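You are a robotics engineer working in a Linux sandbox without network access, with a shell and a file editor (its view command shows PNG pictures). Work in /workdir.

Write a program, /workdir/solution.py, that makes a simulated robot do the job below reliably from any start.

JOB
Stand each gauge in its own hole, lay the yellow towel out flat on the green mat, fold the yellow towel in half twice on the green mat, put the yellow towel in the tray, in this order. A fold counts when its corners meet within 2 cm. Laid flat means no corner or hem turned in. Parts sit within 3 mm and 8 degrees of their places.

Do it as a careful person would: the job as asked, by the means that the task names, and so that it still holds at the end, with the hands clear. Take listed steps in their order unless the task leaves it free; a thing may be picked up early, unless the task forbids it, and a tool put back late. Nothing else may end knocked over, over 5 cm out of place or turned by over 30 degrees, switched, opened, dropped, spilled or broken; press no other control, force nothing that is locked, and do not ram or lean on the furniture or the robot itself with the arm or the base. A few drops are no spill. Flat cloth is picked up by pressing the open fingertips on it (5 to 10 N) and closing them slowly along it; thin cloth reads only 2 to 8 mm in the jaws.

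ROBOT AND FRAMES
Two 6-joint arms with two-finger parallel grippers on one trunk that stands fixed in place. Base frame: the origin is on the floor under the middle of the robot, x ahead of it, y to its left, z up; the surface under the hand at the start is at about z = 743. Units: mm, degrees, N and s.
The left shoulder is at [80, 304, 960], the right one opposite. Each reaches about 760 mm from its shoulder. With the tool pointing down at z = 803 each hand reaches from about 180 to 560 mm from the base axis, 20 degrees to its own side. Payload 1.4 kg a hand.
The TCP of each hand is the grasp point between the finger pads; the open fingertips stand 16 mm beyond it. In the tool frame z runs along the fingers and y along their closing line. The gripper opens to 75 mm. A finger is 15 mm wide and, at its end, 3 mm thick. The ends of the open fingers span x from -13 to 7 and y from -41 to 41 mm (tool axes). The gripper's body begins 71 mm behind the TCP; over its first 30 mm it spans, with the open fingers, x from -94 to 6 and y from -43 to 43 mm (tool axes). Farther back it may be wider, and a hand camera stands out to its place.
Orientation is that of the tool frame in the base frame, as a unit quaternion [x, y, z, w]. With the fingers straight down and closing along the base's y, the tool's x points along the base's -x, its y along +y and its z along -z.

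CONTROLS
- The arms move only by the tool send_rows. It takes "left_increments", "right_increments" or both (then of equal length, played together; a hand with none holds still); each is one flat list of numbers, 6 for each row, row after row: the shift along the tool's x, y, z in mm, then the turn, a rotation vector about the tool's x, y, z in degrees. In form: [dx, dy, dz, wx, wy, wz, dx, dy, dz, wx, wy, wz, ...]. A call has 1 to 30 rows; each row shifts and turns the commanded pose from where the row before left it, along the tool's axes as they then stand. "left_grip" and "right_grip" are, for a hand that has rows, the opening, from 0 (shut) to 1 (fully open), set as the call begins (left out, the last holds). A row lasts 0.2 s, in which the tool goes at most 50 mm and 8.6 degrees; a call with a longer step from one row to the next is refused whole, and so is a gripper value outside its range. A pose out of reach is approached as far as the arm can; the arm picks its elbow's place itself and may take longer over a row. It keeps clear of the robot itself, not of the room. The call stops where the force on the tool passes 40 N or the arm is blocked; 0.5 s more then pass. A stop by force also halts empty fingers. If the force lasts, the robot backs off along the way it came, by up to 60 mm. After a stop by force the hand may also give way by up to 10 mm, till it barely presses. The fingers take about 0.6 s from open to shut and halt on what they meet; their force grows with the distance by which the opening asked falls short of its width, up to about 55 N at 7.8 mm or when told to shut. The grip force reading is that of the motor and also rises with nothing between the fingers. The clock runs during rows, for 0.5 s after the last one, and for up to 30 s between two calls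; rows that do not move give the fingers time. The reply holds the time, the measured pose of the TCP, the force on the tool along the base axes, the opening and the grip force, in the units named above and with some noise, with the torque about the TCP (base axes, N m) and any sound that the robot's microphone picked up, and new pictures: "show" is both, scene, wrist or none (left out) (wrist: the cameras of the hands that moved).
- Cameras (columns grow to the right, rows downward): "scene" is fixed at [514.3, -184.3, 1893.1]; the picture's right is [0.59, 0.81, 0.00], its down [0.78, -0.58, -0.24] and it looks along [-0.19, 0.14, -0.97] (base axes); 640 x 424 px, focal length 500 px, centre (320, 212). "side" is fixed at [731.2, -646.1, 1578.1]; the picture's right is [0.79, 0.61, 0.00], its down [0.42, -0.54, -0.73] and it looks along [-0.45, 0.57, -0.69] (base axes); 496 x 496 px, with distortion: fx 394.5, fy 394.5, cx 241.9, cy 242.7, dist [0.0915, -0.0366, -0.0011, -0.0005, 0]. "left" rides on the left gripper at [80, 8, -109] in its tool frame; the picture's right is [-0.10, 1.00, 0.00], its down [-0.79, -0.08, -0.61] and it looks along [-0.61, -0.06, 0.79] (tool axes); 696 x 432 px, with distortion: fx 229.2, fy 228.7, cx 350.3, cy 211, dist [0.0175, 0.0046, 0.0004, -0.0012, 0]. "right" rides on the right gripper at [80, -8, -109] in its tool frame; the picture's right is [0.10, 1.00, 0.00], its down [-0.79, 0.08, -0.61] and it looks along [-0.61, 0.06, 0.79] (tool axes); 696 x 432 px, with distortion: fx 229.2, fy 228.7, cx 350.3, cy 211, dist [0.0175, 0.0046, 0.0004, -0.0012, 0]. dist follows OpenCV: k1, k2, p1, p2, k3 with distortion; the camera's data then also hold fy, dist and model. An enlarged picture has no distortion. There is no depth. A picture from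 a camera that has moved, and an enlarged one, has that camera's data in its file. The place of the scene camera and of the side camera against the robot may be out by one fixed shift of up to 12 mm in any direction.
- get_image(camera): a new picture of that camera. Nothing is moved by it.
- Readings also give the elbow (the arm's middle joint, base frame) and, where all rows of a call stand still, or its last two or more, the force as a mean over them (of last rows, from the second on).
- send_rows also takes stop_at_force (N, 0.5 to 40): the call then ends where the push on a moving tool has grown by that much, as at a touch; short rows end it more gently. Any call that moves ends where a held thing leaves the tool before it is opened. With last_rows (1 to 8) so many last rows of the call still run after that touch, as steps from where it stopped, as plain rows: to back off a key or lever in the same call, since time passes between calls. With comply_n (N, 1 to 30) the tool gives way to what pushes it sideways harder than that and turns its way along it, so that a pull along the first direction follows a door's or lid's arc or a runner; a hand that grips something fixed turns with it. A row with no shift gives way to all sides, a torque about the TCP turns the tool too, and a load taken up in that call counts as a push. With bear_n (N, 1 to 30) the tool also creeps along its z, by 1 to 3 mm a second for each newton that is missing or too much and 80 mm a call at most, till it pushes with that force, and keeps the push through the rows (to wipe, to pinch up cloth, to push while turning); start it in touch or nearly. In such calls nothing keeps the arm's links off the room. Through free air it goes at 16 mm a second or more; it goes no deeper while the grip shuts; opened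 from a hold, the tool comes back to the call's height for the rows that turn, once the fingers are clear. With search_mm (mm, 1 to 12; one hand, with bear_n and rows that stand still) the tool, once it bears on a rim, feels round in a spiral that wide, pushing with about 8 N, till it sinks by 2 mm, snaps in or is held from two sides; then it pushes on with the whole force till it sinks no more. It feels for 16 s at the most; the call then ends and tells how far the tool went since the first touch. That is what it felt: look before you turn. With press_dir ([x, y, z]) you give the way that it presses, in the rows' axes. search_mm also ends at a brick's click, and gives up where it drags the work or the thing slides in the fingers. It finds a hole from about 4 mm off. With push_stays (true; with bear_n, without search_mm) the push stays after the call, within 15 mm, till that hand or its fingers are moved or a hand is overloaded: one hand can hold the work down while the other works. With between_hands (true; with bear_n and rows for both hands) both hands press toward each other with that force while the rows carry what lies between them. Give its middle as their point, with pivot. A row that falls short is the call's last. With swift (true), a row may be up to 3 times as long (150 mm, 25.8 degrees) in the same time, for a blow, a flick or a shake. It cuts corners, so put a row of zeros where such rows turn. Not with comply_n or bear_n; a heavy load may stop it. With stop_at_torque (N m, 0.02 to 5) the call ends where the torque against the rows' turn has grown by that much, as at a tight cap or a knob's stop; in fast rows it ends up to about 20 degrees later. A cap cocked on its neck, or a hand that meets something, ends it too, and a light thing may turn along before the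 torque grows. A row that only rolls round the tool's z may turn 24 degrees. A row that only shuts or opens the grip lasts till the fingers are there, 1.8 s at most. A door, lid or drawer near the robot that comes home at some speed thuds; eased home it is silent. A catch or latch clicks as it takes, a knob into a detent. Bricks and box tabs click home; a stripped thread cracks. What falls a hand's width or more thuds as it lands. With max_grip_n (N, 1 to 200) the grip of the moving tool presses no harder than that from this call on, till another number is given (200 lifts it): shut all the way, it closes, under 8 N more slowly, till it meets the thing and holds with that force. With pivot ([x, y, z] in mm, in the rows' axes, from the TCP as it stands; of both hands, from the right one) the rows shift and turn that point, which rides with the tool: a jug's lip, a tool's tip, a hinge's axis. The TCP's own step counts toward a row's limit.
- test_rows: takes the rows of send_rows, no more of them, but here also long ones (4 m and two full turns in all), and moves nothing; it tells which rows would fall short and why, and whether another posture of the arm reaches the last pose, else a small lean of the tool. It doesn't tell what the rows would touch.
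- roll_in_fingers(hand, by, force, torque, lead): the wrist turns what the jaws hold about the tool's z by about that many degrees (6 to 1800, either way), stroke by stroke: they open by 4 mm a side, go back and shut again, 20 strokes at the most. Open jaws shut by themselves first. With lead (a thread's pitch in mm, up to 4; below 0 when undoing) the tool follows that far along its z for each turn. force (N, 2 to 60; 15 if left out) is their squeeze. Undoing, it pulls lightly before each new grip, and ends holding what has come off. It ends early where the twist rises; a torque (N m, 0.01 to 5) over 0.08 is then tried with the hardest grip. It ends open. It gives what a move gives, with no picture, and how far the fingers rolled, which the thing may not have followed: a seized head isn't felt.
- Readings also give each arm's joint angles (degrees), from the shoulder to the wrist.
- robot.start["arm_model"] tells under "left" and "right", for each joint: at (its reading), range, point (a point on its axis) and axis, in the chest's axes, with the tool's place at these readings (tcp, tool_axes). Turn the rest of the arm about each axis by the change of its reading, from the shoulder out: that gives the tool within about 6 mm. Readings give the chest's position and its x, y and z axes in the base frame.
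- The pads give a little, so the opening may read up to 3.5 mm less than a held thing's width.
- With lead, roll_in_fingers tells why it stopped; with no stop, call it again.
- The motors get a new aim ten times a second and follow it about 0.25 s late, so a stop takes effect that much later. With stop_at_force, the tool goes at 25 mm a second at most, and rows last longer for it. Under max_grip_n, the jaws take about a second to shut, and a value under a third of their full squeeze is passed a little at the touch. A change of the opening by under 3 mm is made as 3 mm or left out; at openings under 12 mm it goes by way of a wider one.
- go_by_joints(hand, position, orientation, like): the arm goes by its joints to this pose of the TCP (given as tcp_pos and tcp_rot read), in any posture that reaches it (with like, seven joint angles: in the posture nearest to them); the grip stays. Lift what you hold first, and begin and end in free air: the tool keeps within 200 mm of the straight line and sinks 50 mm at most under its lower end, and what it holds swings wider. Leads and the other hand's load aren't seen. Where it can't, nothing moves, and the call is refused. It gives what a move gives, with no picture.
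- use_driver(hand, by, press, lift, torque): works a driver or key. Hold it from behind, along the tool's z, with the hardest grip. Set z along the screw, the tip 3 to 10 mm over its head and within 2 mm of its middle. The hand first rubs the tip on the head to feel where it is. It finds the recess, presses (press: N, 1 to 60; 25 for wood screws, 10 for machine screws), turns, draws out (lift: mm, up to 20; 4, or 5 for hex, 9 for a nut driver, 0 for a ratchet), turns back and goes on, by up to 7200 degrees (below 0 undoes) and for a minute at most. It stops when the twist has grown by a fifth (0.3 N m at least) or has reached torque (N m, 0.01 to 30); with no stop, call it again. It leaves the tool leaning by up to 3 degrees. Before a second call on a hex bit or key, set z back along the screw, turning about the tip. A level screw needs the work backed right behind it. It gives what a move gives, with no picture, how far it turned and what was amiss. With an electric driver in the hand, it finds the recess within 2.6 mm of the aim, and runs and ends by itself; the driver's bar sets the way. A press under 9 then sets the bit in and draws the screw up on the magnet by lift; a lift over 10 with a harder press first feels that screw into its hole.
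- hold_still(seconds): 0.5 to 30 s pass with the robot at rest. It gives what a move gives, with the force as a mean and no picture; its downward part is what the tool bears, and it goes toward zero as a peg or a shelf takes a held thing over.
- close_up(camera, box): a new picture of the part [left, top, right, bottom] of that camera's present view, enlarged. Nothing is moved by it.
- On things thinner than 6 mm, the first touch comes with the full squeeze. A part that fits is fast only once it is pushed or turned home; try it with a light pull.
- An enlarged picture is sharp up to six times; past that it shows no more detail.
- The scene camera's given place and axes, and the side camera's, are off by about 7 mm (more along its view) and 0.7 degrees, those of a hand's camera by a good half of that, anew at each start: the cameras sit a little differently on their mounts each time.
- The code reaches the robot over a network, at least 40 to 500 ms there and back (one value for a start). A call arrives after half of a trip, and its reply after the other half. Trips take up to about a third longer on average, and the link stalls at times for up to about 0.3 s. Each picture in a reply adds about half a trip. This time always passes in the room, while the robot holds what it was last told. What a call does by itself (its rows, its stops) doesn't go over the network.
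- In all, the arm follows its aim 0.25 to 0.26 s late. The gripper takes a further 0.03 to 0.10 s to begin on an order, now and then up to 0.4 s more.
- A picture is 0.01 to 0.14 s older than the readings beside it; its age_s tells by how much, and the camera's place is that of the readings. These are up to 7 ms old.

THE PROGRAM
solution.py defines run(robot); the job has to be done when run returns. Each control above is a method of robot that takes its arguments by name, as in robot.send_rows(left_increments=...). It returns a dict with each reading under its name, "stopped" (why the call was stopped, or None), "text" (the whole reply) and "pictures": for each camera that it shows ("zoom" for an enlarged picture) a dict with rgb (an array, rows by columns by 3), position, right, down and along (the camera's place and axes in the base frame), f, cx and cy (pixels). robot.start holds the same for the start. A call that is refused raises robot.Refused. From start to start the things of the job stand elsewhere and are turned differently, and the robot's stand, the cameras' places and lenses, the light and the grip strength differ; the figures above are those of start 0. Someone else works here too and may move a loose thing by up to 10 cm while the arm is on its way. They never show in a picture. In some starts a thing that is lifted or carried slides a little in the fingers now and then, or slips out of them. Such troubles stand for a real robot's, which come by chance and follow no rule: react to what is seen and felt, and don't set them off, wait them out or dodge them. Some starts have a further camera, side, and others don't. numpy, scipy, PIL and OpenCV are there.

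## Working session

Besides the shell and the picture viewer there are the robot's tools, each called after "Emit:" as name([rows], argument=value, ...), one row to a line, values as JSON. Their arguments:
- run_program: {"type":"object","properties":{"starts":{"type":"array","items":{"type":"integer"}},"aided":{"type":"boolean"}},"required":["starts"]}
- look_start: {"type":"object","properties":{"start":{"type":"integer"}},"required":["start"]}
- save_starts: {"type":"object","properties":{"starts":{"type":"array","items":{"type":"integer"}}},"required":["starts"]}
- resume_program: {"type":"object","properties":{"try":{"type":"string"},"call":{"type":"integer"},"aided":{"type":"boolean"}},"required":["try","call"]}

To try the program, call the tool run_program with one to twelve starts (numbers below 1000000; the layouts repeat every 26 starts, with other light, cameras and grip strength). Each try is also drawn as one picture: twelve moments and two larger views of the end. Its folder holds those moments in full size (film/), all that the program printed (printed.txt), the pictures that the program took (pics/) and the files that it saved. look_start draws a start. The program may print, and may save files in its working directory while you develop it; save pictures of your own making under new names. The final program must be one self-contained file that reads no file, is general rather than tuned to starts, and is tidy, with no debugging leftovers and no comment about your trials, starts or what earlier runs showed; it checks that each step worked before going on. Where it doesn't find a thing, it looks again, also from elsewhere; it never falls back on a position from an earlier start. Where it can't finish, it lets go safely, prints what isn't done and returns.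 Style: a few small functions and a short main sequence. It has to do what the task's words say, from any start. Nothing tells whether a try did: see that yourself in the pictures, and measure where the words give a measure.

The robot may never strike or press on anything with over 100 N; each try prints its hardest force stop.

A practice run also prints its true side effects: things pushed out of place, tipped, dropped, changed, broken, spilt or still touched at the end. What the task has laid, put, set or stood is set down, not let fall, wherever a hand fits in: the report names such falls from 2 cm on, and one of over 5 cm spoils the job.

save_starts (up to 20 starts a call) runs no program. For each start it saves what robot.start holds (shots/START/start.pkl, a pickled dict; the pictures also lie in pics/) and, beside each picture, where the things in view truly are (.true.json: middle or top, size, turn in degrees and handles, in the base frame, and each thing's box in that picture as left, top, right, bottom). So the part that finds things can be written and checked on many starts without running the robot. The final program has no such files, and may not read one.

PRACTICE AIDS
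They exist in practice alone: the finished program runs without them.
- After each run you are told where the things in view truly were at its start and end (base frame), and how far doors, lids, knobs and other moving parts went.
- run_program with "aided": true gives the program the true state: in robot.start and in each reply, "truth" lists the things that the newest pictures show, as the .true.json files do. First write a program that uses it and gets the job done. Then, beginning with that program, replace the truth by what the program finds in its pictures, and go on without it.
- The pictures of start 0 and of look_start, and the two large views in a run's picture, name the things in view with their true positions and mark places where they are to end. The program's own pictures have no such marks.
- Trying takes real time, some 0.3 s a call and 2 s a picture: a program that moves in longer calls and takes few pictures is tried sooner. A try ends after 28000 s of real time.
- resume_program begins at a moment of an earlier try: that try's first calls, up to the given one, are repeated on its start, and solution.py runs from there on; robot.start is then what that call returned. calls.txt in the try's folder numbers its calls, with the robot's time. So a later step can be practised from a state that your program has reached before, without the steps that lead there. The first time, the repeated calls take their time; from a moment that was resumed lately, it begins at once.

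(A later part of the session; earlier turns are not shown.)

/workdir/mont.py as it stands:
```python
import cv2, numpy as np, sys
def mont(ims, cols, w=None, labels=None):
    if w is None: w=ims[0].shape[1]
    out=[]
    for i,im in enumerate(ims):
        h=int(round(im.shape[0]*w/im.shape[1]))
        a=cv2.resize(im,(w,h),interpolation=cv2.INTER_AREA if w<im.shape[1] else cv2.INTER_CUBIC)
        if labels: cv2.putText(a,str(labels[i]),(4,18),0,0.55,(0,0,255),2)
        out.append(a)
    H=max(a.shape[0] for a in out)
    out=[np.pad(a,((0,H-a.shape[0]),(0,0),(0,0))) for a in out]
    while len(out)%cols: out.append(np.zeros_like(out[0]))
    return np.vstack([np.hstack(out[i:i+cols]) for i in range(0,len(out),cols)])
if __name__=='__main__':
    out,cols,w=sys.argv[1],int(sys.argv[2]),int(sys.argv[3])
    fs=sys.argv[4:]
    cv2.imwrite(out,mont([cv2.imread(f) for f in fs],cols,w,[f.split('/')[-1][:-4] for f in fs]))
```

```bash
cd /workdir; cat src/g_see.py src/dev.py src/y0.py src/y4.py src/z8.py src/z12.py src/z14.py src/c_plan.py
```

```text
# ---------------------------------------------------------------- seeing the towel and the tray

LONG, SHORT, CLOTH_Z = 396.0, 276.0, MAT_Z + 1
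TRAY_HALF, TRAY_FLOOR, TRAY_RIM = np.array([133.5, 103.5]), 744.0, 770.0


def normal(v):
    return np.stack([-v[..., 1], v[..., 0]], -1)


def cross(a, b):
    return (normal(a) * b).sum(-1)


def angle_between(a, b):
    return np.degrees(np.arctan2(cross(a, b), (a * b).sum(-1)))


def level(points, z):
    return np.concatenate([points, np.full(np.shape(points)[:-1] + (1,), z)], -1)


def fit_line(points):
    """A point of the line that best fits the points, its direction from the first to the last, and their scatter."""
    middle = points.mean(0)
    along = np.linalg.svd(points - middle, full_matrices=False)[2][0]
    return middle, along * np.sign(along @ (points[-1] - points[0]) + 1e-9), cross(along, points - middle).std()


def crossing(a, b):
    return a[0] + a[1] * cross(b[0] - a[0], b[1]) / (cross(a[1], b[1]) + 1e-9)


def towel_mask(rgb):
    colours = Colours(rgb)
    warm = cv2.morphologyEx(np.uint8(colours.warmth > 0.1), cv2.MORPH_CLOSE, np.ones((7, 7), np.uint8))
    parts = blobs(warm & (colours.warmth > 0.02) & ~colours.red, 30)
    best = max(parts, key=lambda part: colours.yellow[part].sum(), default=None)
    return best if best is not None and colours.yellow[best].mean() > 0.3 else None


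class Corner:
    """A corner of the towel's outline, and how much it looks like one of the towel's own that lies flat."""

    def __init__(self, towel, index):
        self.index, rim = index, np.roll(towel.rim, -index, axis=0)
        lines = fit_line(rim[4:32]), fit_line(rim[-4:-32:-1])
        sides = [line[1] for line in lines]
        blunt = dist(crossing(*lines), rim[np.arange(-6, 7)]).min()
        self.at, self.inward = crossing(*lines) if blunt < 3 else rim[0], unit(sum(sides))
        near = [self.at + a * sides[0] + b * sides[1] for a in range(5, 50, 3) for b in range(5, 55 - a, 3)]
        shade, slope = towel.shading(np.array(near))
        flaws = abs(angle_between(*sides) - 90), blunt, max(line[2] for line in lines), shade.std(), slope.max()
        self.worth = 4 - np.minimum(np.multiply(flaws, (0.1, 0.5, 1.5, 10, 25)), 3).sum()


class Towel:
    """The towel's outline on the mat, anticlockwise in steps of a millimetre, with its shading and its corners."""

    def __init__(self, camera, view, mask):
        self.camera, self.view, rim = camera, view, view.on_level(outline(mask), CLOTH_Z)[:, :2]
        rim = ndimage.gaussian_filter1d(rim, 1.5, axis=0, mode="wrap")
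        area = cross(rim, np.roll(rim, -1, axis=0)).sum() / 2
        rim = rim[::int(np.sign(area))]
        length = np.r_[0, np.cumsum(dist(rim[1:], rim[:-1]))]
        self.rim = np.c_[[np.interp(np.arange(length[-1]), length, part) for part in rim.T]].T
        self.open = abs(area) / (LONG * SHORT)
        self.middle = view.on_level(np.argwhere(mask).mean(0)[::-1], CLOTH_Z)[0, :2]
        scale = view.f / dist(view.eye, level(self.middle, CLOTH_Z))
        self.shade = np.log(cv2.GaussianBlur(view.rgb[..., 0].astype(np.float32), (0, 0), 1.3 * scale) + 10)
        self.slope = np.hypot(*np.gradient(self.shade)) * scale
        bend = self.bend(14)
        peaks = np.flatnonzero((bend > 40) & (bend == ndimage.maximum_filter1d(bend, 31, mode="wrap")))
        self.corners = [Corner(self, index) for index in peaks]

    def bend(self, reach):
        return angle_between(self.rim - np.roll(self.rim, reach, axis=0), np.roll(self.rim, -reach, axis=0) - self.rim)

    def shading(self, points):
        pixels = self.view.pixels(level(points, CLOTH_Z))
        return sample(self.shade, pixels), sample(self.slope, pixels)

    def edge(self, a, b):
        """The length of the outline from one corner on to another, and its sharpest bend between them."""
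        length = (b.index - a.index) % len(self.rim)
        return length, np.abs(np.roll(self.bend(10), -a.index)[18:max(length - 18, 19)]).max()

    def reach(self, p, way):
        """How far it is that way from a point within the outline to the outline."""
        ahead, aside = (self.rim - p) @ way, cross(way, self.rim - p)
        met = ahead[(ahead > 0) & (np.abs(aside) < 8)]
        return np.median(met) if len(met) else 0.0

    def width(self, p, way):
        return self.reach(p, way) + self.reach(p, -way)

    def has_moved(self, rig):
        """Whether cloth now shows outside the outline. The arms may hide some of it."""
        view = rig.look(self.camera, level(self.rim, CLOTH_Z), 30)
        before = np.zeros(view.rgb.shape[:2], np.uint8)
        cv2.fillPoly(before, [np.int32(view.pixels(level(self.rim, CLOTH_Z)))], 1)
        scale = view.f / dist(view.eye, level(self.middle, CLOTH_Z))
        outside = ndimage.distance_transform_edt(before == 0) > 5 * scale
        return (Colours(view.rgb).yellow & outside).sum() > 300 * scale ** 2


class Sheet:
    """The rectangle of a given size that best fits the towel's outline, and how far the outline falls short of it."""

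    def __init__(self, towel, size):
        def outside(x):
            return (np.abs(apply(inv(flat(*x)), level(towel.rim[::3], 0))[:, :2]) - half).max(1)

        half, signs = np.divide(size, 2), np.array([(-1, -1), (1, -1), (1, 1), (-1, 1)])
        middle, sides, angle = cv2.minAreaRect(towel.rim.astype(np.float32))
        angle = (angle + 90 * ((sides[0] > sides[1]) != (size[0] > size[1])) + 90) % 180 - 90
        x = robust_fit(lambda x: outside(x) * np.where(outside(x) > 0, 2, 1), np.r_[middle, angle], (10, 4))
        self.middle, self.yaw, self.off, self.axes = x[:2], x[2], outside(x), rot(z=x[2])[:2, :2].T
        self.corners, self.outward = self.middle + signs * half @ self.axes, unit(signs @ self.axes)
        ends = (towel.rim @ self.outward.T).argmax(0)
        self.tips = towel.rim[ends]
        self.short = ((self.corners - self.tips) * self.outward).sum(1)
        rims = [np.roll(towel.rim, -end, axis=0) for end in ends]
        self.blunt = np.array([dist(crossing(fit_line(rim[22:70]), fit_line(rim[-22:-70:-1])), rim).min() for rim in rims])


def see_towel(rig):
    """Parks the arms and looks at the towel."""
    rig.swing({arm: parked(arm) for arm in rig.arms})
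    table = rectangle((MAT_HALF + 100, MAT_HALF + 260), MAT_Z) + np.r_[rig.mat[0], rig.mat[1] - 100, 0]
    for camera in list(rig.fixed) * 2:
        view = rig.look(camera, table)
        mask = towel_mask(view.rgb)
        if mask is not None:
            view = rig.look(camera, view.on_level(outline(mask), CLOTH_Z))
            mask = towel_mask(view.rgb)
        if mask is not None:
            towel = Towel(camera, view, mask)
            KEEP('towel', view); TRUE_TOWEL(towel)  #D
            return towel
    raise Failed("the towel was not found")


def find_tray(rig, view):
    """The likeliest pose of the tray, after the share of its rim that shows there as a thin bright line."""
    around, half, step = rig.mat[:2] + (-60, -400), 340, 2
    plan = view.from_above(np.log(Colours(view.rgb, 0.5).light + 10), around, half, TRAY_RIM, step)
    soft = cv2.GaussianBlur(plan, (0, 0), 1)
    ridge = np.clip((soft - cv2.morphologyEx(soft, cv2.MORPH_OPEN, np.ones((7, 7)))) / 0.1, 0, 1)
    options = []
    for yaw in range(-40, 41, 2):
        rim = np.zeros((181, 181), np.float32)
        cv2.polylines(rim, [np.int32(apply(flat(0, 0, yaw), rectangle(TRAY_HALF, 0))[:, :2] / step + 90.5)], True, 1)
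        _, share, _, at = cv2.minMaxLoc(cv2.filter2D(ridge, -1, rim / rim.sum(), borderType=cv2.BORDER_CONSTANT))
        options.append((share, flat(*(around - half + np.multiply(at, step)), yaw)))
    return max(options, key=first)


def see_tray(rig):
    """Looks for the tray with one camera after another. If the arm hides it, its last pose is kept."""
    for camera in list(rig.fixed) + ["right"]:
        view = rig.look(camera)
        share, tray = find_tray(rig, view)
        KEEP('tray', view); OUT('tray', camera, share, tray[:2, 3], heading(tray[:, 0]), TRUE_TRAY(tray))  #D
        if share > 0.35:
            rig.tray = tray
            break
    if rig.tray is None:
        raise Failed("the tray was not found")
    return rig.tray


def first(option):
    return option[0]


import pickle, time
np.set_printoptions(precision=1, suppress=True, linewidth=200)
LOG = []
NOW = {}
def DEBUG(*a):
    print('[%s]' % NOW.get('t'), *[round(float(x), 2) if isinstance(x, (float, np.floating)) else x for x in a], flush=True)
class Spy:
    def __init__(s, robot):
        s.r = robot; s.start = robot.start; s.Refused = robot.Refused; s.n = 0; s.t0 = time.time()
        NOW['truth'] = {t['name']: t for t in robot.start.get('truth') or []}
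    def __getattr__(s, name):
        def f(**k):
            r = getattr(s.r, name)(**k); s.n += 1
            if 'time' in r: NOW['reply'] = r
            NOW['t'] = '%d %.0fs' % (s.n, NOW.get('reply', {}).get('time', 0))
            NOW['truth'].update({t['name']: t for t in r.get('truth') or []})
            if r.get('stopped'): DEBUG('STOPPED', r['stopped'])
            for key in r:
                if 'sound' in key or 'heard' in key: DEBUG('NOTE', key, r[key])
            return r
        return f
def KEEP(tag, *things):
    LOG.append((tag, NOW.get('t'), things, dict(NOW.get('truth', {}))))
def DUMP():
    def plain(o):
        if isinstance(o, View):
            d = dict(o.__dict__); d['rgb'] = cv2.imencode('.jpg', o.rgb, [cv2.IMWRITE_JPEG_QUALITY, 97, cv2.IMWRITE_JPEG_SAMPLING_FACTOR, cv2.IMWRITE_JPEG_SAMPLING_FACTOR_444])[1]; d['_view'] = 1; return d
        if isinstance(o, (tuple, list)): return [plain(x) for x in o]
        return o
    pickle.dump(plain(LOG), open('log.pkl', 'wb')); pickle.dump(MOVES, open('moves.pkl', 'wb'))
def LOAD(run):
    def back(o):
        if isinstance(o, dict) and '_view' in o:
            v = View.__new__(View); v.__dict__.update(o); v.rgb = cv2.imdecode(o['rgb'], 1); return v
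        if isinstance(o, list): return [back(x) for x in o]
        return o
    return back(pickle.load(open(run + '/log.pkl', 'rb')))
def run(robot):
    spy = Spy(robot)
    try: main(spy)
    except Exception as e:
        import traceback; print('CRASH', repr(e)[:150], [(f.name, f.lineno) for f in traceback.extract_tb(e.__traceback__)][-3:])
    finally:
        DUMP(); print('real', round(time.time() - spy.t0), 'cpu', round(time.process_time()))
def START():
    import os, re
    return int(re.search(r'start(\d+)', os.getcwd()).group(1))
def RIG(robot):
    """a calibrated rig, from the saved state when resuming"""
    import os
    f = '/workdir/state/%d.pkl' % START()
    if robot.start['time'] > 0.5 and os.path.exists(f):
        rig = pickle.load(open(f, 'rb'))
        R = Rig.__new__(Rig); R.robot = robot
        def view(d): v = View.__new__(View); v.__dict__.update(d); return v
        def arm(d): a = Arm.__new__(Arm); a.__dict__.update(d); a.read(robot.start); a.command = None; a.load = 0.0; a.sag = a.sag * 0; return a
        R.__dict__.update(rig['rest']); R.plain = {k: view(d) for k, d in rig['plain'].items()}
        R.left, R.right = R.arms = [arm(d) for d in rig['arms']]
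        return R
    if robot.start['time'] > 0.5:
        now = robot.start; robot.start = pickle.load(open('/workdir/shots/%d/start.pkl' % START(), 'rb'))
        R = Rig(robot); [a.read(now) for a in R.arms]
    else: R = Rig(robot)
    calibrate(R); SAVE(R)
    return R
def SAVE(R):
    rest = {k: v for k, v in R.__dict__.items() if k not in ('robot', 'left', 'right', 'arms', 'plain')}
    pickle.dump(dict(rest=rest, plain={k: v.__dict__ for k, v in R.plain.items()}, arms=[a.__dict__ for a in R.arms]), open('/workdir/state/%d.pkl' % START(), 'wb'))
MOVES = []
def DEBUG_MOVE(arm, path, rest, pressing):
    if rest and not pressing: MOVES.append((arm.name, np.array(path), arm.q, arm.usual.copy(), (arm.forward(arm.q) - arm.forward(path[-1]))[:3, 3], arm.command, arm.run.copy()))


NAMES = dict(zip('sixteen twenty twenty-four twenty-eight thirty-two thirty-six forty'.split(), range(16, 41, 4)))
def tg(size): return ([t for n, t in NOW['truth'].items() if 'gauge' in n and NAMES[n.split()[0]] == size] + [None])[0]
def truth_block():
    b = NOW['truth']['oak block']
    return flat(*b['centre'][:2], b['yaw'], 770)
def OUT(*a):
    print('[%s]' % NOW.get('t'), *[round(float(x), 2) if isinstance(x, (float, np.floating)) else x for x in a], file=open('out.txt', 'a'))
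def tfoot(s):
    t = tg(s); return np.r_[t['centre'][:2], t['centre'][2] - 31]
def TRUE_BLOCK(B):
    if 'oak block' not in NOW['truth']: return ''
    T = truth_block(); return 'err %s %.1f' % (B[:3, 3] - T[:3, 3], wrap(heading(B[:, 0]) - heading(T[:, 0])))
def TRUE_GAUGE(size, G):
    if not tg(size): return ''
    return 'err %s tilt %s' % (apply(G, 31 * UP) - tg(size)['centre'], tg(size)['tilt'])
def TRUE_BOTH(size, B, G, arm):
    ax = rot(z=90 - heading(arm.pose[:, 1])); s = 'foot %s lean %s' % (ax @ (G[:3, 3] - apply(B, np.r_[HOLES[size], 0])), np.degrees(ax @ G[:3, 2])[:2])
    if not tg(size): return s
    tr = np.array(tg(size)['centre']) - apply(truth_block(), np.r_[HOLES[size], 0]) - G[:3, 2] * 31
    return s + ' true %s tilt %s' % (ax @ tr, tg(size)['tilt'])
def TRUE_DEPTH(size):
    return 801 - tg(size)['centre'][2] if tg(size) else ''
BACK = 3; ROUNDS = 7


def TC():
    t = NOW['truth'].get('yellow towel'); return None if t is None else np.array(t['own_corners'])
def TRUE_TOWEL(towel):
    C = TC()
    if C is None: return OUT('TOWEL', towel.open)
    OUT('TOWEL', towel.open, NOW['truth']['yellow towel']['lies_open'], C.astype(int).tolist(), [int(dist(C[i], C[(i + 1) % 4])) for i in range(4)])
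def TRUE_CORNER(T):
    C = TC()
    if C is None: return ''
    d = dist(C[:, :2], apply(T, TIP)[:2]); return 'c%d:%.0f' % (d.argmin(), d.min())
def TRUTH(rig, tag):
    if TC() is not None: rig.look('scene'); OUT(' ' + tag, TC().astype(int).tolist())
def SHEET(sheet):
    C = TC(); more = ''
    if C is not None:
        near = [C[dist(C[:, :2], c).argmin()] for c in sheet.corners]
        more = 'true in %s z %s' % (np.array([int((c - n[:2]) @ o) for c, n, o in zip(sheet.corners, near, sheet.outward)]), np.array([int(n[2] - 744) for n in near]))
    OUT(' sheet', sheet.middle.astype(int), int(sheet.yaw), 'short', sheet.short.astype(int), 'blunt', sheet.blunt.astype(int), 'off', int(sheet.off.min()), int(sheet.off.max()), more)
def MEET():
    C = TC()
    if C is None: return ''
    return {'%d%d' % (i, j): (int(dist(C[i], C[j])), (C[i] - C[j]).astype(int).tolist()) for i in range(4) for j in range(i) if dist(C[i], C[j]) < 100}
def tipview(rig, arm, tag='tip', r=45):
    KEEP(tag, '%.1f' % arm.width, rig.look(arm.name, apply(arm.pose, np.array([[0, -r, 16], [0, r, 16], [0, 0, -25]]))))
def side_look(rig, p, hang):
    KEEP('hang', rig.look('side' if 'side' in rig.fixed else 'scene', np.array([np.r_[p + d, z] for d in ((-150, -150), (150, 150)) for z in (743, 743 + hang)])))
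def TRUE_TRAY(T):
    t = NOW['truth'].get('tray')
    return '' if t is None else 'err %s' % (T[:2, 3] - np.array(t.get('top', t.get('centre')))[:2])

TOWEL_ROUNDS = 14
def main(robot):
    rig = RIG(robot); rig.block = truth_block(); rig.tray = None
    see_tray(rig)
    lay_fold_and_stow(rig, ['gauges'])

def POP():
    L = open('/workdir/queue.txt').read().splitlines(); open('/workdir/queue.txt', 'w').write('\n'.join(L[1:]))
    OUT('PARAMS', L[0]); return eval('dict(%s)' % L[0])
def snap(rig, arm, tag, side=0):
    TRUTH(rig, tag); OUT('   w', arm.width); tipview(rig, arm, 'mid', 70)
    if side: KEEP('mid', rig.look('side' if 'side' in rig.fixed else 'scene', tip(arm) + np.array([(a, b, c) for a in (-80, 80) for b in (-80, 80) for c in (-side, 20)])))

def see_corner(rig, arm, guess):
    """The pose of the strip's far corner on its open side, as the hand's camera sees it near the guess."""
    view = rig.look(arm.name, apply(guess, rectangle((70, 100), CLOTH_Z) - (0, 30, 0)))
    mask = towel_mask(view.rgb); KEEP('corner', view)
    if mask is not None:
        towel = Towel(arm.name, view, mask)
        for corner in sorted(towel.corners, key=lambda corner: dist(corner.at, guess[:2, 3]))[:1]:
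            _, along, scatter = fit_line(np.roll(towel.rim, -corner.index, axis=0)[-90:-20])
            at = corner.at + (view.eye[:2] - corner.at) * 6 / (view.eye[2] - CLOTH_Z)
            OUT('corner', at - guess[:2, 3], heading(along) - 90, scatter, at)
            if dist(at, guess[:2, 3]) < 70 and along @ guess[:2, 1] > 0.94:
                return flat(*at, heading(along) - 90)
    return guess

def main(robot):
    P = POP(); rig = RIG(robot); rig.block = truth_block(); rig.tray = None
    see_tray(rig); towel = see_towel(rig); arm = rig.right
    sheet = Sheet(towel, (SHORT / 2, LONG)); OUT('before', MEET())
    opening, beyond, lean, side = P.get('opening', 50), P.get('beyond', 10), P.get("lean", 15), P.get('side', 42)
    taken = opening - beyond
    out, way = sheet.axes
    p = sheet.middle - (LONG / 2 - 25) * way
    p = p + (towel.reach(p, out) - side) * out
    p = p - (towel.reach(p, -way) - taken) * way
    flap, short = LONG / 2 - taken, P.get('short', 15)
    course = [(-flap - 10, flap - 15, lean / 2), (-flap + 25, flap - 25 - short, lean), (-45 - short, 45, lean), (-15 - short, 25, lean), (P.get('extra', 5), P.get('low', 10), lean)]
    end = max(rig.mat[1] - MAT_HALF + 215, -40) - taken - p[1]
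    worth, T = reach_pose(rig, arm, p, heading(way) - 90, -3.0, then=[(way, end + ahead, up, l) for ahead, up, l in course])
    OUT('plan', worth, int(np.degrees(np.arccos(-T[2, 2]))))
    U = carried(T, way, -opening / 2, 0)
    hover(rig, towel, {arm: U}, opening); press(rig, {arm: U}, P.get('force', 7.0)); off = tip(arm) - apply(U, TIP)
    rig.move({arm: [carried(T, way, P.get('lead', 6), -2)]}, P.get('speed', 40), pressing=True, grips={arm: 0}, max_grip_n=SQUEEZE, rest=5)
    arm.load = 0
    snap(rig, arm, 'pinched')
    corner = flat(*(p + (end + taken + off[:2] @ way) * way + (side - off[:2] @ out) * out), sheet.yaw)
    hand = inv(corner) @ carried(T, way, end, 0)
    def route(steps): return [carried(corner @ hand, corner[:2, 1], *step) for step in steps]
    rig.move({arm: [shifted(T, 12 * UP)] + route([(taken - 318, 150, 0), course[0]])}, 100)
    corner = see_corner(rig, arm, corner); snap(rig, arm, 'apex', 180)
    rig.move({arm: route(course[1:3])}, 80)
    corner = see_corner(rig, arm, corner)
    rig.move({arm: route(course[3:])}, 60); snap(rig, arm, 'laid', 20)
    stroke_off(rig, [arm], corner[:2, 1], taken + 10)
    is_folded(see_towel(rig), (SHORT / 2, LONG / 2))

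def POP():
    L = open('/workdir/queue.txt').read().splitlines(); open('/workdir/queue.txt', 'w').write('\n'.join(L[1:]))
    OUT('PARAMS', L[0]); return eval('dict(%s)' % L[0])
def snap(rig, arm, tag, side=0):
    TRUTH(rig, tag); OUT('   w', arm.width); tipview(rig, arm, 'mid', 70)
    if side: KEEP('mid', rig.look('side' if 'side' in rig.fixed else 'scene', tip(arm) + np.array([(a, b, c) for a in (-80, 80) for b in (-80, 120) for c in (-side, 20)])))

def iron(rig, arm, p, way, roll, force):
    _, T = reach_pose(rig, arm, p, heading(way) - 90, -roll, then=[(way, 40, 0)])
    T = shifted(T, 3 * UP)
    hover(rig, None, {arm: T}, 0); press(rig, {arm: T}, force); at = tip(arm)
    for k in (1, 2, 3):
        rig.move({arm: [carried(T, way, 12.5 * k + 5, -2)]}, 60, pressing=True, grips={arm: 25 * k}, rest=1)
        OUT('iron', arm.width, tip(arm) - at)
    lift(rig, [arm], 40)

def drag_to_tray(rig, towel, P):
    arm, sheet = rig.right, Sheet(towel, (SHORT / 2, LONG / 2))
    inward, opening, up = sheet.axes[1], P.get('opening', 44), P.get('up', 60)
    p = sheet.middle - (towel.reach(sheet.middle, -inward) - opening / 2 + 8) * inward
    tray = see_tray(rig); way, rim = -tray[:2, 1], TRAY_HALF[1]
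    def route(tilt):
        T, U = tip_pose(level(p, MAT_Z), heading(inward) - 90, tilt, -3.0), tip_pose(level(tray[:2, 3], TRAY_FLOOR), heading(tray[:, 0]), tilt)
        before = max((p - tray[:2, 3]) @ way, -rim - 40)
        return [T, shifted(T, 15 * UP), carried(T, -inward, 10, up - 10, 10), carried(U, way, before, up, 20), carried(U, way, 0, up - 10, 20), carried(U, way, rim - 55, 35, 10), carried(U, way, rim - 28, 12, 0)]
    poses = max(map(route, range(0, 45, 5)), key=lambda poses: min(arm.margin(*poses), 5))
    OUT('plan', arm.margin(*poses), int(np.degrees(np.arccos(-poses[0][2, 2]))), min(clearance(T, obstacles(rig)) for T in poses))
    pinch(rig, towel, {arm: poses[0]}, opening)
    if P.get('hard'): rig.grip({arm: 0}, 4, max_grip_n=200); OUT('hard', arm.width)
    rig.move({arm: poses[1:4]}, 80); snap(rig, arm, 'before rim', 80)
    rig.move({arm: poses[4:5]}, 80); snap(rig, arm, 'half', 80)
    rig.move({arm: poses[5:]}, 60); snap(rig, arm, 'in', 30)
    rig.grip({arm: 20}, 2); lift(rig, [arm], 70, 60)

def main(robot):
    P = POP(); rig = RIG(robot); rig.block = truth_block(); rig.tray = None
    see_tray(rig); towel = see_towel(rig); arm = rig.right
    sheet = Sheet(towel, (SHORT / 2, LONG / 2)); OUT('before', MEET())
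    out, way = sheet.axes
    for side in P.get('iron', ()):
        iron(rig, arm, sheet.middle + (LONG / 4 - 78) * way + (69 - side) * out, way, P.get('roll', 1.5), P.get('force', 5))
        towel = see_towel(rig); is_folded(towel, (SHORT / 2, LONG / 2))
    if P.get('tray'):
        drag_to_tray(rig, towel, P)
        towel = see_towel(rig); is_folded(towel, (SHORT / 2, LONG / 2)); inside = apply(inv(see_tray(rig)), level(towel.rim, 0))[:, :2]; OUT('END', inside.min(0), inside.max(0))


# ---------------------------------------------------------------- the block and the gauges

HOLES = {40: (-48, 25), 36: (2, 25), 32: (50, 25), 28: (-58, -24), 24: (-17, -24), 20: (22, -24), 16: (59, -24)}
BLOCK_HALF, BLOCK_TOP, HOLE_DEPTH = np.array([80.0, 53.0]), 770.0, 18.0
GAUGE_HEIGHT, STEEL_HEIGHT, HANDLE_RADIUS, GRIP_HEIGHT = 62.0, 23.0, 7.5, 52.0
```

```bash
cd /workdir; cat f2.py s2.py; for r in 069 070 071; do echo == $r; cat runs/${r}_start*/out.txt | cut -c1-220; done
```

```text
import sys,re,glob
for n in sys.argv[1:]:
  for r in sorted(glob.glob('runs/%s_*'%n)):
    o=[]
    for l in open(r+'/out.txt'):
        l=re.sub(r'^\[[^]]*\] +','',l.strip())
        if l.startswith(('tray','sheet','TOWEL 0.5')): continue
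        if l.startswith(('FOLDED','before')):
            d=eval(l[l.index('{'):]); l=l[:l.index('{')].replace('(138.0, 198.0) ','')+'max %d xy %d'%(max(v[0] for v in d.values()),max((v[1][0]**2+v[1][1]**2)**.5 for v in d.values()))
        if l.startswith('TOWEL'): l='end '+l[l.index('[['):l.index(']]')+2]
        o.append(re.sub(r'\s+',' ',l).replace(', ',','))
    print(r[5:],' | '.join(o))
from lib import *
use('a_core.py','dev.py')
from mont import mont
import glob
ims=[];lab=[]
sel=eval(sys.argv[1])
for n in sys.argv[2:]:
  for run in sorted(glob.glob('runs/%s_*'%n)):
    A=LOAD(run)
    for tag,k in sel:
        L=[l for l in A if l[0]==tag]; tag,t,th,T=L[min(k,len(L)-1)]
        ims.append([v for v in th if isinstance(v,View)][0].rgb[:,:,::-1]);lab.append('%s %s %s'%(run[5:],tag,th[0] if isinstance(th[0],str) else ''))
cv2.imwrite('v/a.png',mont(ims,len(sel) if len(sel)>2 else 4,360,lab))
== 069
[None] PARAMS iron=(22,), tray=1, hard=1
[1 0s] tray scene 0.71 [ 418.6 -434.1] 0.0 err [-1.4  0.9]
[6 236s] TOWEL 0.26 0.26 [[477, -83, 749], [470, -62, 760], [474, -50, 751], [472, -46, 752]] [24, 15, 4, 37]
[6 236s] before {'10': (24, [-7, 21, 11]), '20': (33, [-3, 33, 2]), '21': (15, [4, 12, -9]), '30': (37, [-5, 37, 3]), '31': (18, [2, 16, -8]), '32': (4, [-2, 4, 1])}
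[13 250s] iron 24.9 [0.4 5.9 0.4]
[14 252s] iron 49.3 [-0.5 13.8  1.1]
[15 254s] iron 74.6 [ 2.  27.4  1. ]
[19 260s] TOWEL 0.26 0.26 [[476, -42, 749], [472, -28, 758], [474, -18, 751], [471, -14, 752]] [17, 12, 5, 28]
[19 260s]  sheet [ 411 -113] 1 short [ 0  1  6 -1] blunt [1 2 8 1] off -4 3 true in [214 121   6  92] z [5 5 7 8]
[19 260s] FOLDED (138.0, 198.0) [3.  0.9 2.9 3.5] {'10': (17, [-4, 14, 9]), '20': (24, [-2, 24, 2]), '21': (12, [2, 10, -7]), '30': (28, [-5, 28, 3]), '31': (15, [-1, 14, -6]), '32': (5, [-3, 4, 1])}
[20 260s] tray scene 0.72 [ 418.6 -434.1] 0.0 err [-1.4  0.9]
[20 260s] plan 19.18 3 -0.37
[28 277s]  pinch right 8.8 [ 0.5 -0.6] [2.2 3.4 1.5] tilt 3
[29 279s] hard 8.6
[31 283s]  before rim [[505, -163, 744], [482, -145, 760], [487, -129, 752], [483, -124, 753]]
[31 283s]    w 2.4
[35 287s]  half [[511, -314, 755], [490, -284, 760], [494, -270, 751], [491, -265, 752]]
[35 287s]    w 2.4
[39 292s]  in [[511, -370, 745], [486, -352, 762], [488, -340, 762], [489, -339, 762]]
[39 292s]    w 2.4
[46 300s] TOWEL 0.25 0.27 [[511, -370, 745], [486, -352, 762], [488, -340, 762], [489, -339, 762]] [35, 12, 1, 41]
[46 300s]  sheet [ 422 -444] 0 short [15  5  1  1] blunt [ 4  0 11  0] off -15 20 true in [228 109   0  97] z [18  1 18 18]
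[46 300s] FOLDED (138.0, 198.0) [ -9.2   9.7 -14.3  -1.9] {'10': (35, [-25, 18, 17]), '20': (41, [-23, 30, 17]), '21': (12, [2, 12, 0]), '30': (41, [-22, 31, 17]), '31': (13, [3, 13, 0]), '32': (1, [1, 1, 0])}
[47 300s] tray scene 0.78 [ 418.6 -434.1] 0.0 err [-1.4  0.9]
[47 300s] END [ -65.8 -109.8] [93.7 87.9]
== 070
[None] PARAMS iron=(22,), tray=1, hard=1
[1 0s] tray scene 0.55 [ 419.8 -434.2] 0.0 err [-0.2  0.8]
[6 247s] TOWEL 0.27 0.27 [[500, -38, 769], [501, -39, 759], [500, -56, 746], [496, -53, 745]] [10, 21, 5, 28]
[6 247s] before {'10': (10, [1, -1, -10]), '20': (29, [0, -18, -23]), '21': (21, [-1, -17, -13]), '30': (28, [-4, -15, -24]), '31': (20, [-5, -14, -14]), '32': (5, [-4, 3, -1])}
[13 260s] iron 24.8 [ 0.1 12.   1. ]
[14 262s] iron 49.6 [-0.8 19.4  0.8]
[15 264s] iron 74.4 [-0.3 29.4  0.9]
[19 270s] TOWEL 0.27 0.27 [[502, -23, 754], [502, -25, 752], [499, -54, 746], [495, -51, 745]] [2, 29, 5, 30]
[19 270s]  sheet [ 431 -132] -1 short [ 0  0 -5 -4] blunt [1 2 4 4] off 0 12 true in [220 129  -6 102] z [1 2 8 1]
[19 270s] FOLDED (138.0, 198.0) [ 3.   5.2 10.6 12.4] {'10': (2, [0, -2, -2]), '20': (32, [-3, -31, -8]), '21': (29, [-3, -29, -6]), '30': (30, [-7, -28, -9]), '31': (27, [-7, -26, -7]), '32': (5, [-4, 3, -1])}
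[20 270s] tray scene 0.58 [ 415.8 -434.2] 0.0 err [-4.2  0.8]
[20 270s] plan 21.43 3 -0.37
[28 286s]  pinch right 11.2 [-1.2 -1.3] [3.4 1.8 0.6] tilt 3
[29 288s] hard 4.3
[31 291s]  before rim [[496, -139, 763], [496, -139, 761], [491, -146, 746], [487, -143, 746]]
[31 291s]    w 3.7
[35 295s]  half [[488, -268, 758], [488, -271, 757], [483, -278, 746], [479, -275, 746]]
[35 295s]    w 3.7
[39 298s]  in [[484, -340, 778], [485, -344, 771], [480, -336, 757], [477, -335, 756]]
[39 298s]    w 3.7
[46 305s] TOWEL 0.24 0.25 [[484, -340, 779], [485, -344, 771], [480, -336, 757], [477, -335, 756]] [9, 16, 3, 24]
[46 305s]  sheet [ 414 -444] 1 short [10 10  0  0] blunt [0 2 1 1] off -13 6 true in [240 137  -2  88] z [27 27 27 12]
[46 305s] FOLDED (138.0, 198.0) [ -0.5   7.2 -13.6 -13.6] {'10': (9, [1, -4, -8]), '20': (22, [-4, 4, -22]), '21': (16, [-5, 8, -14]), '30': (24, [-7, 5, -23]), '31': (19, [-8, 9, -15]), '32': (3, [-3, 1, -1])}
[47 305s] tray scene 0.7 [ 415.8 -434.2] 0.0 err [-4.2  0.8]
[47 305s] END [-74.2 -98.1] [72.4 87.2]
== 071
[None] PARAMS iron=(22,)
[1 0s] tray scene 0.7 [ 471.  -335.4] 0.0 err [ 1.  -0.4]
[6 275s] TOWEL 0.26 0.25 [[460, -30, 758], [457, -26, 770], [466, -12, 750], [464, -10, 749]] [13, 26, 3, 22]
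[6 275s] before {'10': (13, [-3, 4, 12]), '20': (20, [6, 18, -8]), '21': (26, [9, 14, -20]), '30': (22, [4, 20, -9]), '31': (27, [7, 16, -21]), '32': (3, [-2, 2, -1])}
[13 290s] iron 24.9 [-1.5 14.2  0.9]
[14 292s] iron 49.8 [-1.7 24.1  1.1]
[15 293s] iron 75.0 [-2.2 34.1  0.5]
[19 300s] TOWEL 0.26 0.25 [[462, -23, 754], [464, -15, 763], [466, -13, 748], [465, -10, 747]] [12, 15, 3, 15]
[19 300s]  sheet [ 403 -108] 1 short [0 1 4 0] blunt [1 4 6 4] off -2 3 true in [220 134   5 102] z [10 10  3 10]
[19 300s] FOLDED (138.0, 198.0) [3.2 4.3 2.3 3.6] {'10': (12, [2, 8, 9]), '20': (12, [4, 10, -6]), '21': (15, [2, 2, -15]), '30': (15, [3, 13, -7]), '31': (16, [1, 5, -16]), '32': (3, [-1, 3, -1])}
```

```bash
cd /workdir; python3 s2.py "[('towel',0),('towel',1),('towel',-1)]" 069 070 071; python3 - <<'E'
import json,glob
f=sorted(glob.glob('shots/5/pics/*scene.true.json'))[0]
d=json.load(open(f))
d=d if isinstance(d,list) else d.get('things',d)
for t in d:
    if 'towel' in t['name'] or 'tray' in t['name']: print(t)
E
```

```text
{'name': 'yellow towel', 'centre': [331.0, -192.0, 763.0], 'corners': [[235.0, -97.0, 743.0], [241.0, -207.0, 756.0], [375.0, -281.0, 747.0], [446.0, -167.0, 756.0]], 'top_z': 812.0, 'own_corners': [[317.0, -240.0, 744.0], [427.0, -219.0, 773.0], [438.0, -172.0, 744.0], [235.0, -97.0, 743.0]], 'lies_open': 0.27, 'box': [232, 151, 300, 205]}
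{'name': 'tray', 'top': [420.0, -435.0, 744.0], 'size': [204.0, 264.0], 'yaw': -90.0}
{'name': 'tray', 'centre': [420.0, -435.0, 755.0], 'size': [210.0, 270.0, 30.0], 'yaw': -90.0, 'tilt': 0, 'foot_top_z': [740.0, 770.0], 'box': [126, 113, 231, 215]}
```

View /workdir/v/a.png

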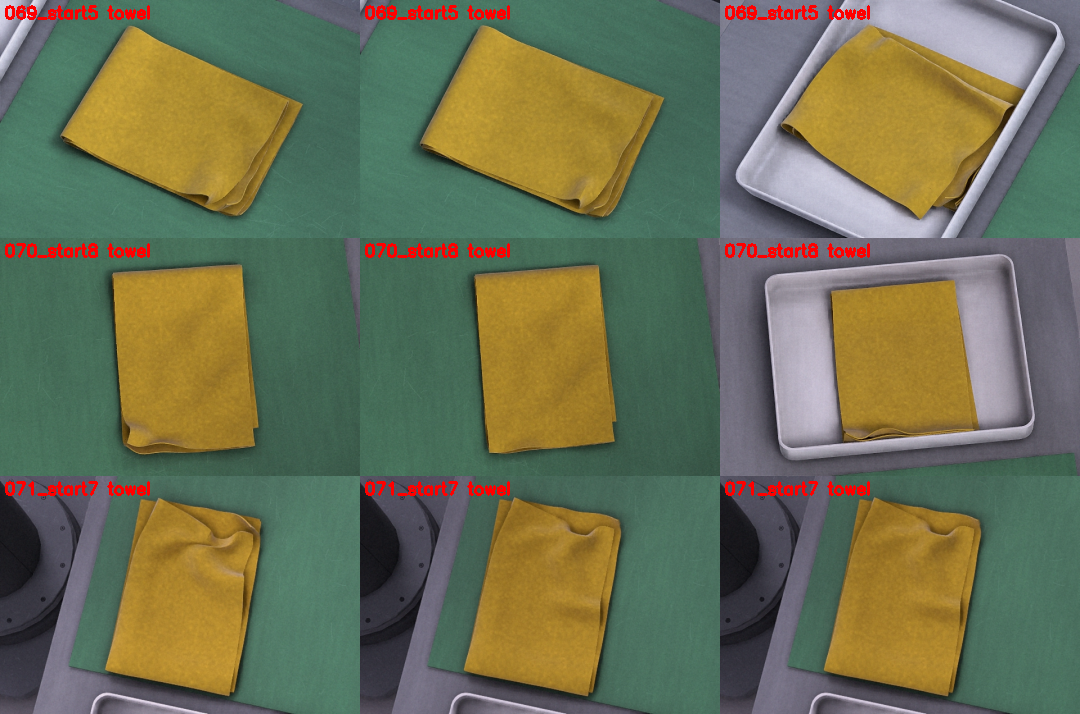

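```bash
cd /workdir; sed -i "s/if l.startswith(('FOLDED','before')):/if l.startswith(('FOLDED','before {')):/" f2.py; python3 f2.py 060 061 062 063 064 065 | cut -c1-900; python3 s2.py "[('mid',0),('mid',2),('mid',4),('towel',-1)]" 060 061 062
```

```text
060_start5 PARAMS opening=50,beyond=10 | before max 4 xy 4 | plan 6.0 101.11 -0.49 3 | touch [-1.4 -0.5 -0.6] | closed 3.3 [-0.2 4.7 0.4] | pinched [[438,-205,751],[439,-195,764],[463,169,753],[460,172,753]] | w 3.3 [ 403.4 -176.4 743.4] | corner [ -9.5 -16.6] 1 [456.7 -57.6] | apex [[448,-263,895],[450,-257,893],[454,-64,753],[451,-61,753]] | w 3.1 [ 403.2 -247.6 885.4] | corner [6. 2.2] 1 [462.7 -55.4] | laid [[435,-121,777],[449,-108,756],[453,-63,753],[450,-60,753]] | w 3.1 [400.3 -96. 756.6] | end [[459,-76,752],[457,-64,762],[454,-63,751],[452,-59,752]] | FOLDED [2.6 2.8 2.4 2.2] max 18 xy 18
061_start8 PARAMS opening=50,beyond=10 | before max 7 xy 7 | plan 6.0 108.17 1.05 3 | touch [-0.4 -0.5 -1.2] | closed 9.3 [-1.2 -0.2 -0.4] | pinched [[457,-206,744],[456,-208,752],[459,163,755],[456,165,751]] | w 9.3 [ 407.5 -188.4 742.6] | corner [ 25.8 -28.2] 1 [492.3 -67.6] | apex [[463,-251,888],[462,-251,895],[489,-75,753],[483,-70,753]] | w 4.3 [ 409.2 -249.1 885.6] | corner [3.6 0.8] 1 [495.9 -66.8] | laid [[487,-115,758],[487,-112,764],[488,-75,755],[482,-69,753]] | w 4.3 [ 433.2 -108.8 754.3] | end [[493,-72,760],[490,-70,759],[488,-70,748],[484,-67,747]] | FOLDED [3.3 6.3 3.4 2.2] max 16 xy 10
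062_start7 PARAMS opening=50,beyond=10 | before max 4 xy 4 | plan 6.0 116.97 2.3 3 | touch [-0.4 -0.5 0. ] | closed 7.6 [-2.3 -4. 0.8] | pinched [[456,-180,744],[447,-178,745],[458,198,755],[454,200,754]] | w 7.6 [ 410.1 -160.3 743.8] | corner [19.1 -1.5] 1 [485.5 0.9] | apex [[462,-218,894],[452,-210,883],[487,-10,753],[479,-3,753]] | w 2.9 [ 414.1 -207.1 885.9] | corner [2.9 3. ] 2 [488.4 3.9] | laid [[477,-52,770],[468,-47,755],[487,-10,753],[479,-3,753]] | w 3.1 [429.2 -41.5 758.8] | end [[495,-20,761],[467,-21,762],[485,-2,748],[482,1,747]] | FOLDED [ 2.3 8.7 -2.3 0.8] max 30 xy 28
063_start5 PARAMS side=42 | before max 4 xy 4 | plan 6.0 3 | pinched [[456,-185,747],[447,-186,749],[463,169,753],[460,172,753]] | w 2.6 | corner [ 9. -11.4] 0.6 0.19 [474.1 -52.2] | apex [[445,-248,859],[448,-249,891],[475,-52,753],[470,-48,753]] | w 2.6 | corner [3.1 3.8] 0.49 0.23 [477.2 -48.3] | laid [[457,-113,754],[463,-85,757],[475,-52,753],[470,-48,753]] | w 2.6 | end [[477,-83,749],[470,-62,760],[474,-50,751],[472,-46,752]] | FOLDED [ 3. -0.2 4. 6.5] max 37 xy 37
064_start8 PARAMS side=42 | before max 7 xy 7 | plan 6.0 3 | pinched [[451,-210,754],[463,-189,757],[460,163,755],[457,165,751]] | w 5.6 | corner [ 33.6 -18.6] -1.65 0.18 [500.4 -57.5] | apex [[457,-263,891],[467,-247,898],[500,-61,754],[495,-56,752]] | w 5.0 | corner [2.4 1.7] -2.04 0.39 [502.8 -55.8] | laid [[488,-104,762],[497,-91,765],[497,-59,756],[494,-56,753]] | w 5.3 | end [[500,-38,769],[501,-39,759],[500,-56,746],[496,-53,745]] | FOLDED [3.2 5.1 8.1 7.4] max 29 xy 18
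065_start7 PARAMS side=42 | before max 4 xy 4 | plan 5.5 5 | pinched [[458,-176,744],[466,-162,746],[458,198,754],[454,200,753]] | w 2.7 | corner [ -1.7 -17.5] 1.64 0.37 [468.5 -11.4] | apex [[455,-222,884],[466,-204,882],[466,-15,754],[462,-12,753]] | w 2.7 | corner [3.9 2.5] 1.12 0.55 [472.3 -8.9] | laid [[447,-59,770],[461,-53,752],[466,-13,754],[462,-11,753]] | w 2.7 | end [[460,-30,758],[457,-26,770],[466,-12,750],[464,-10,749]] | FOLDED [3.1 2.3 1.8 1.7] max 27 xy 20
```

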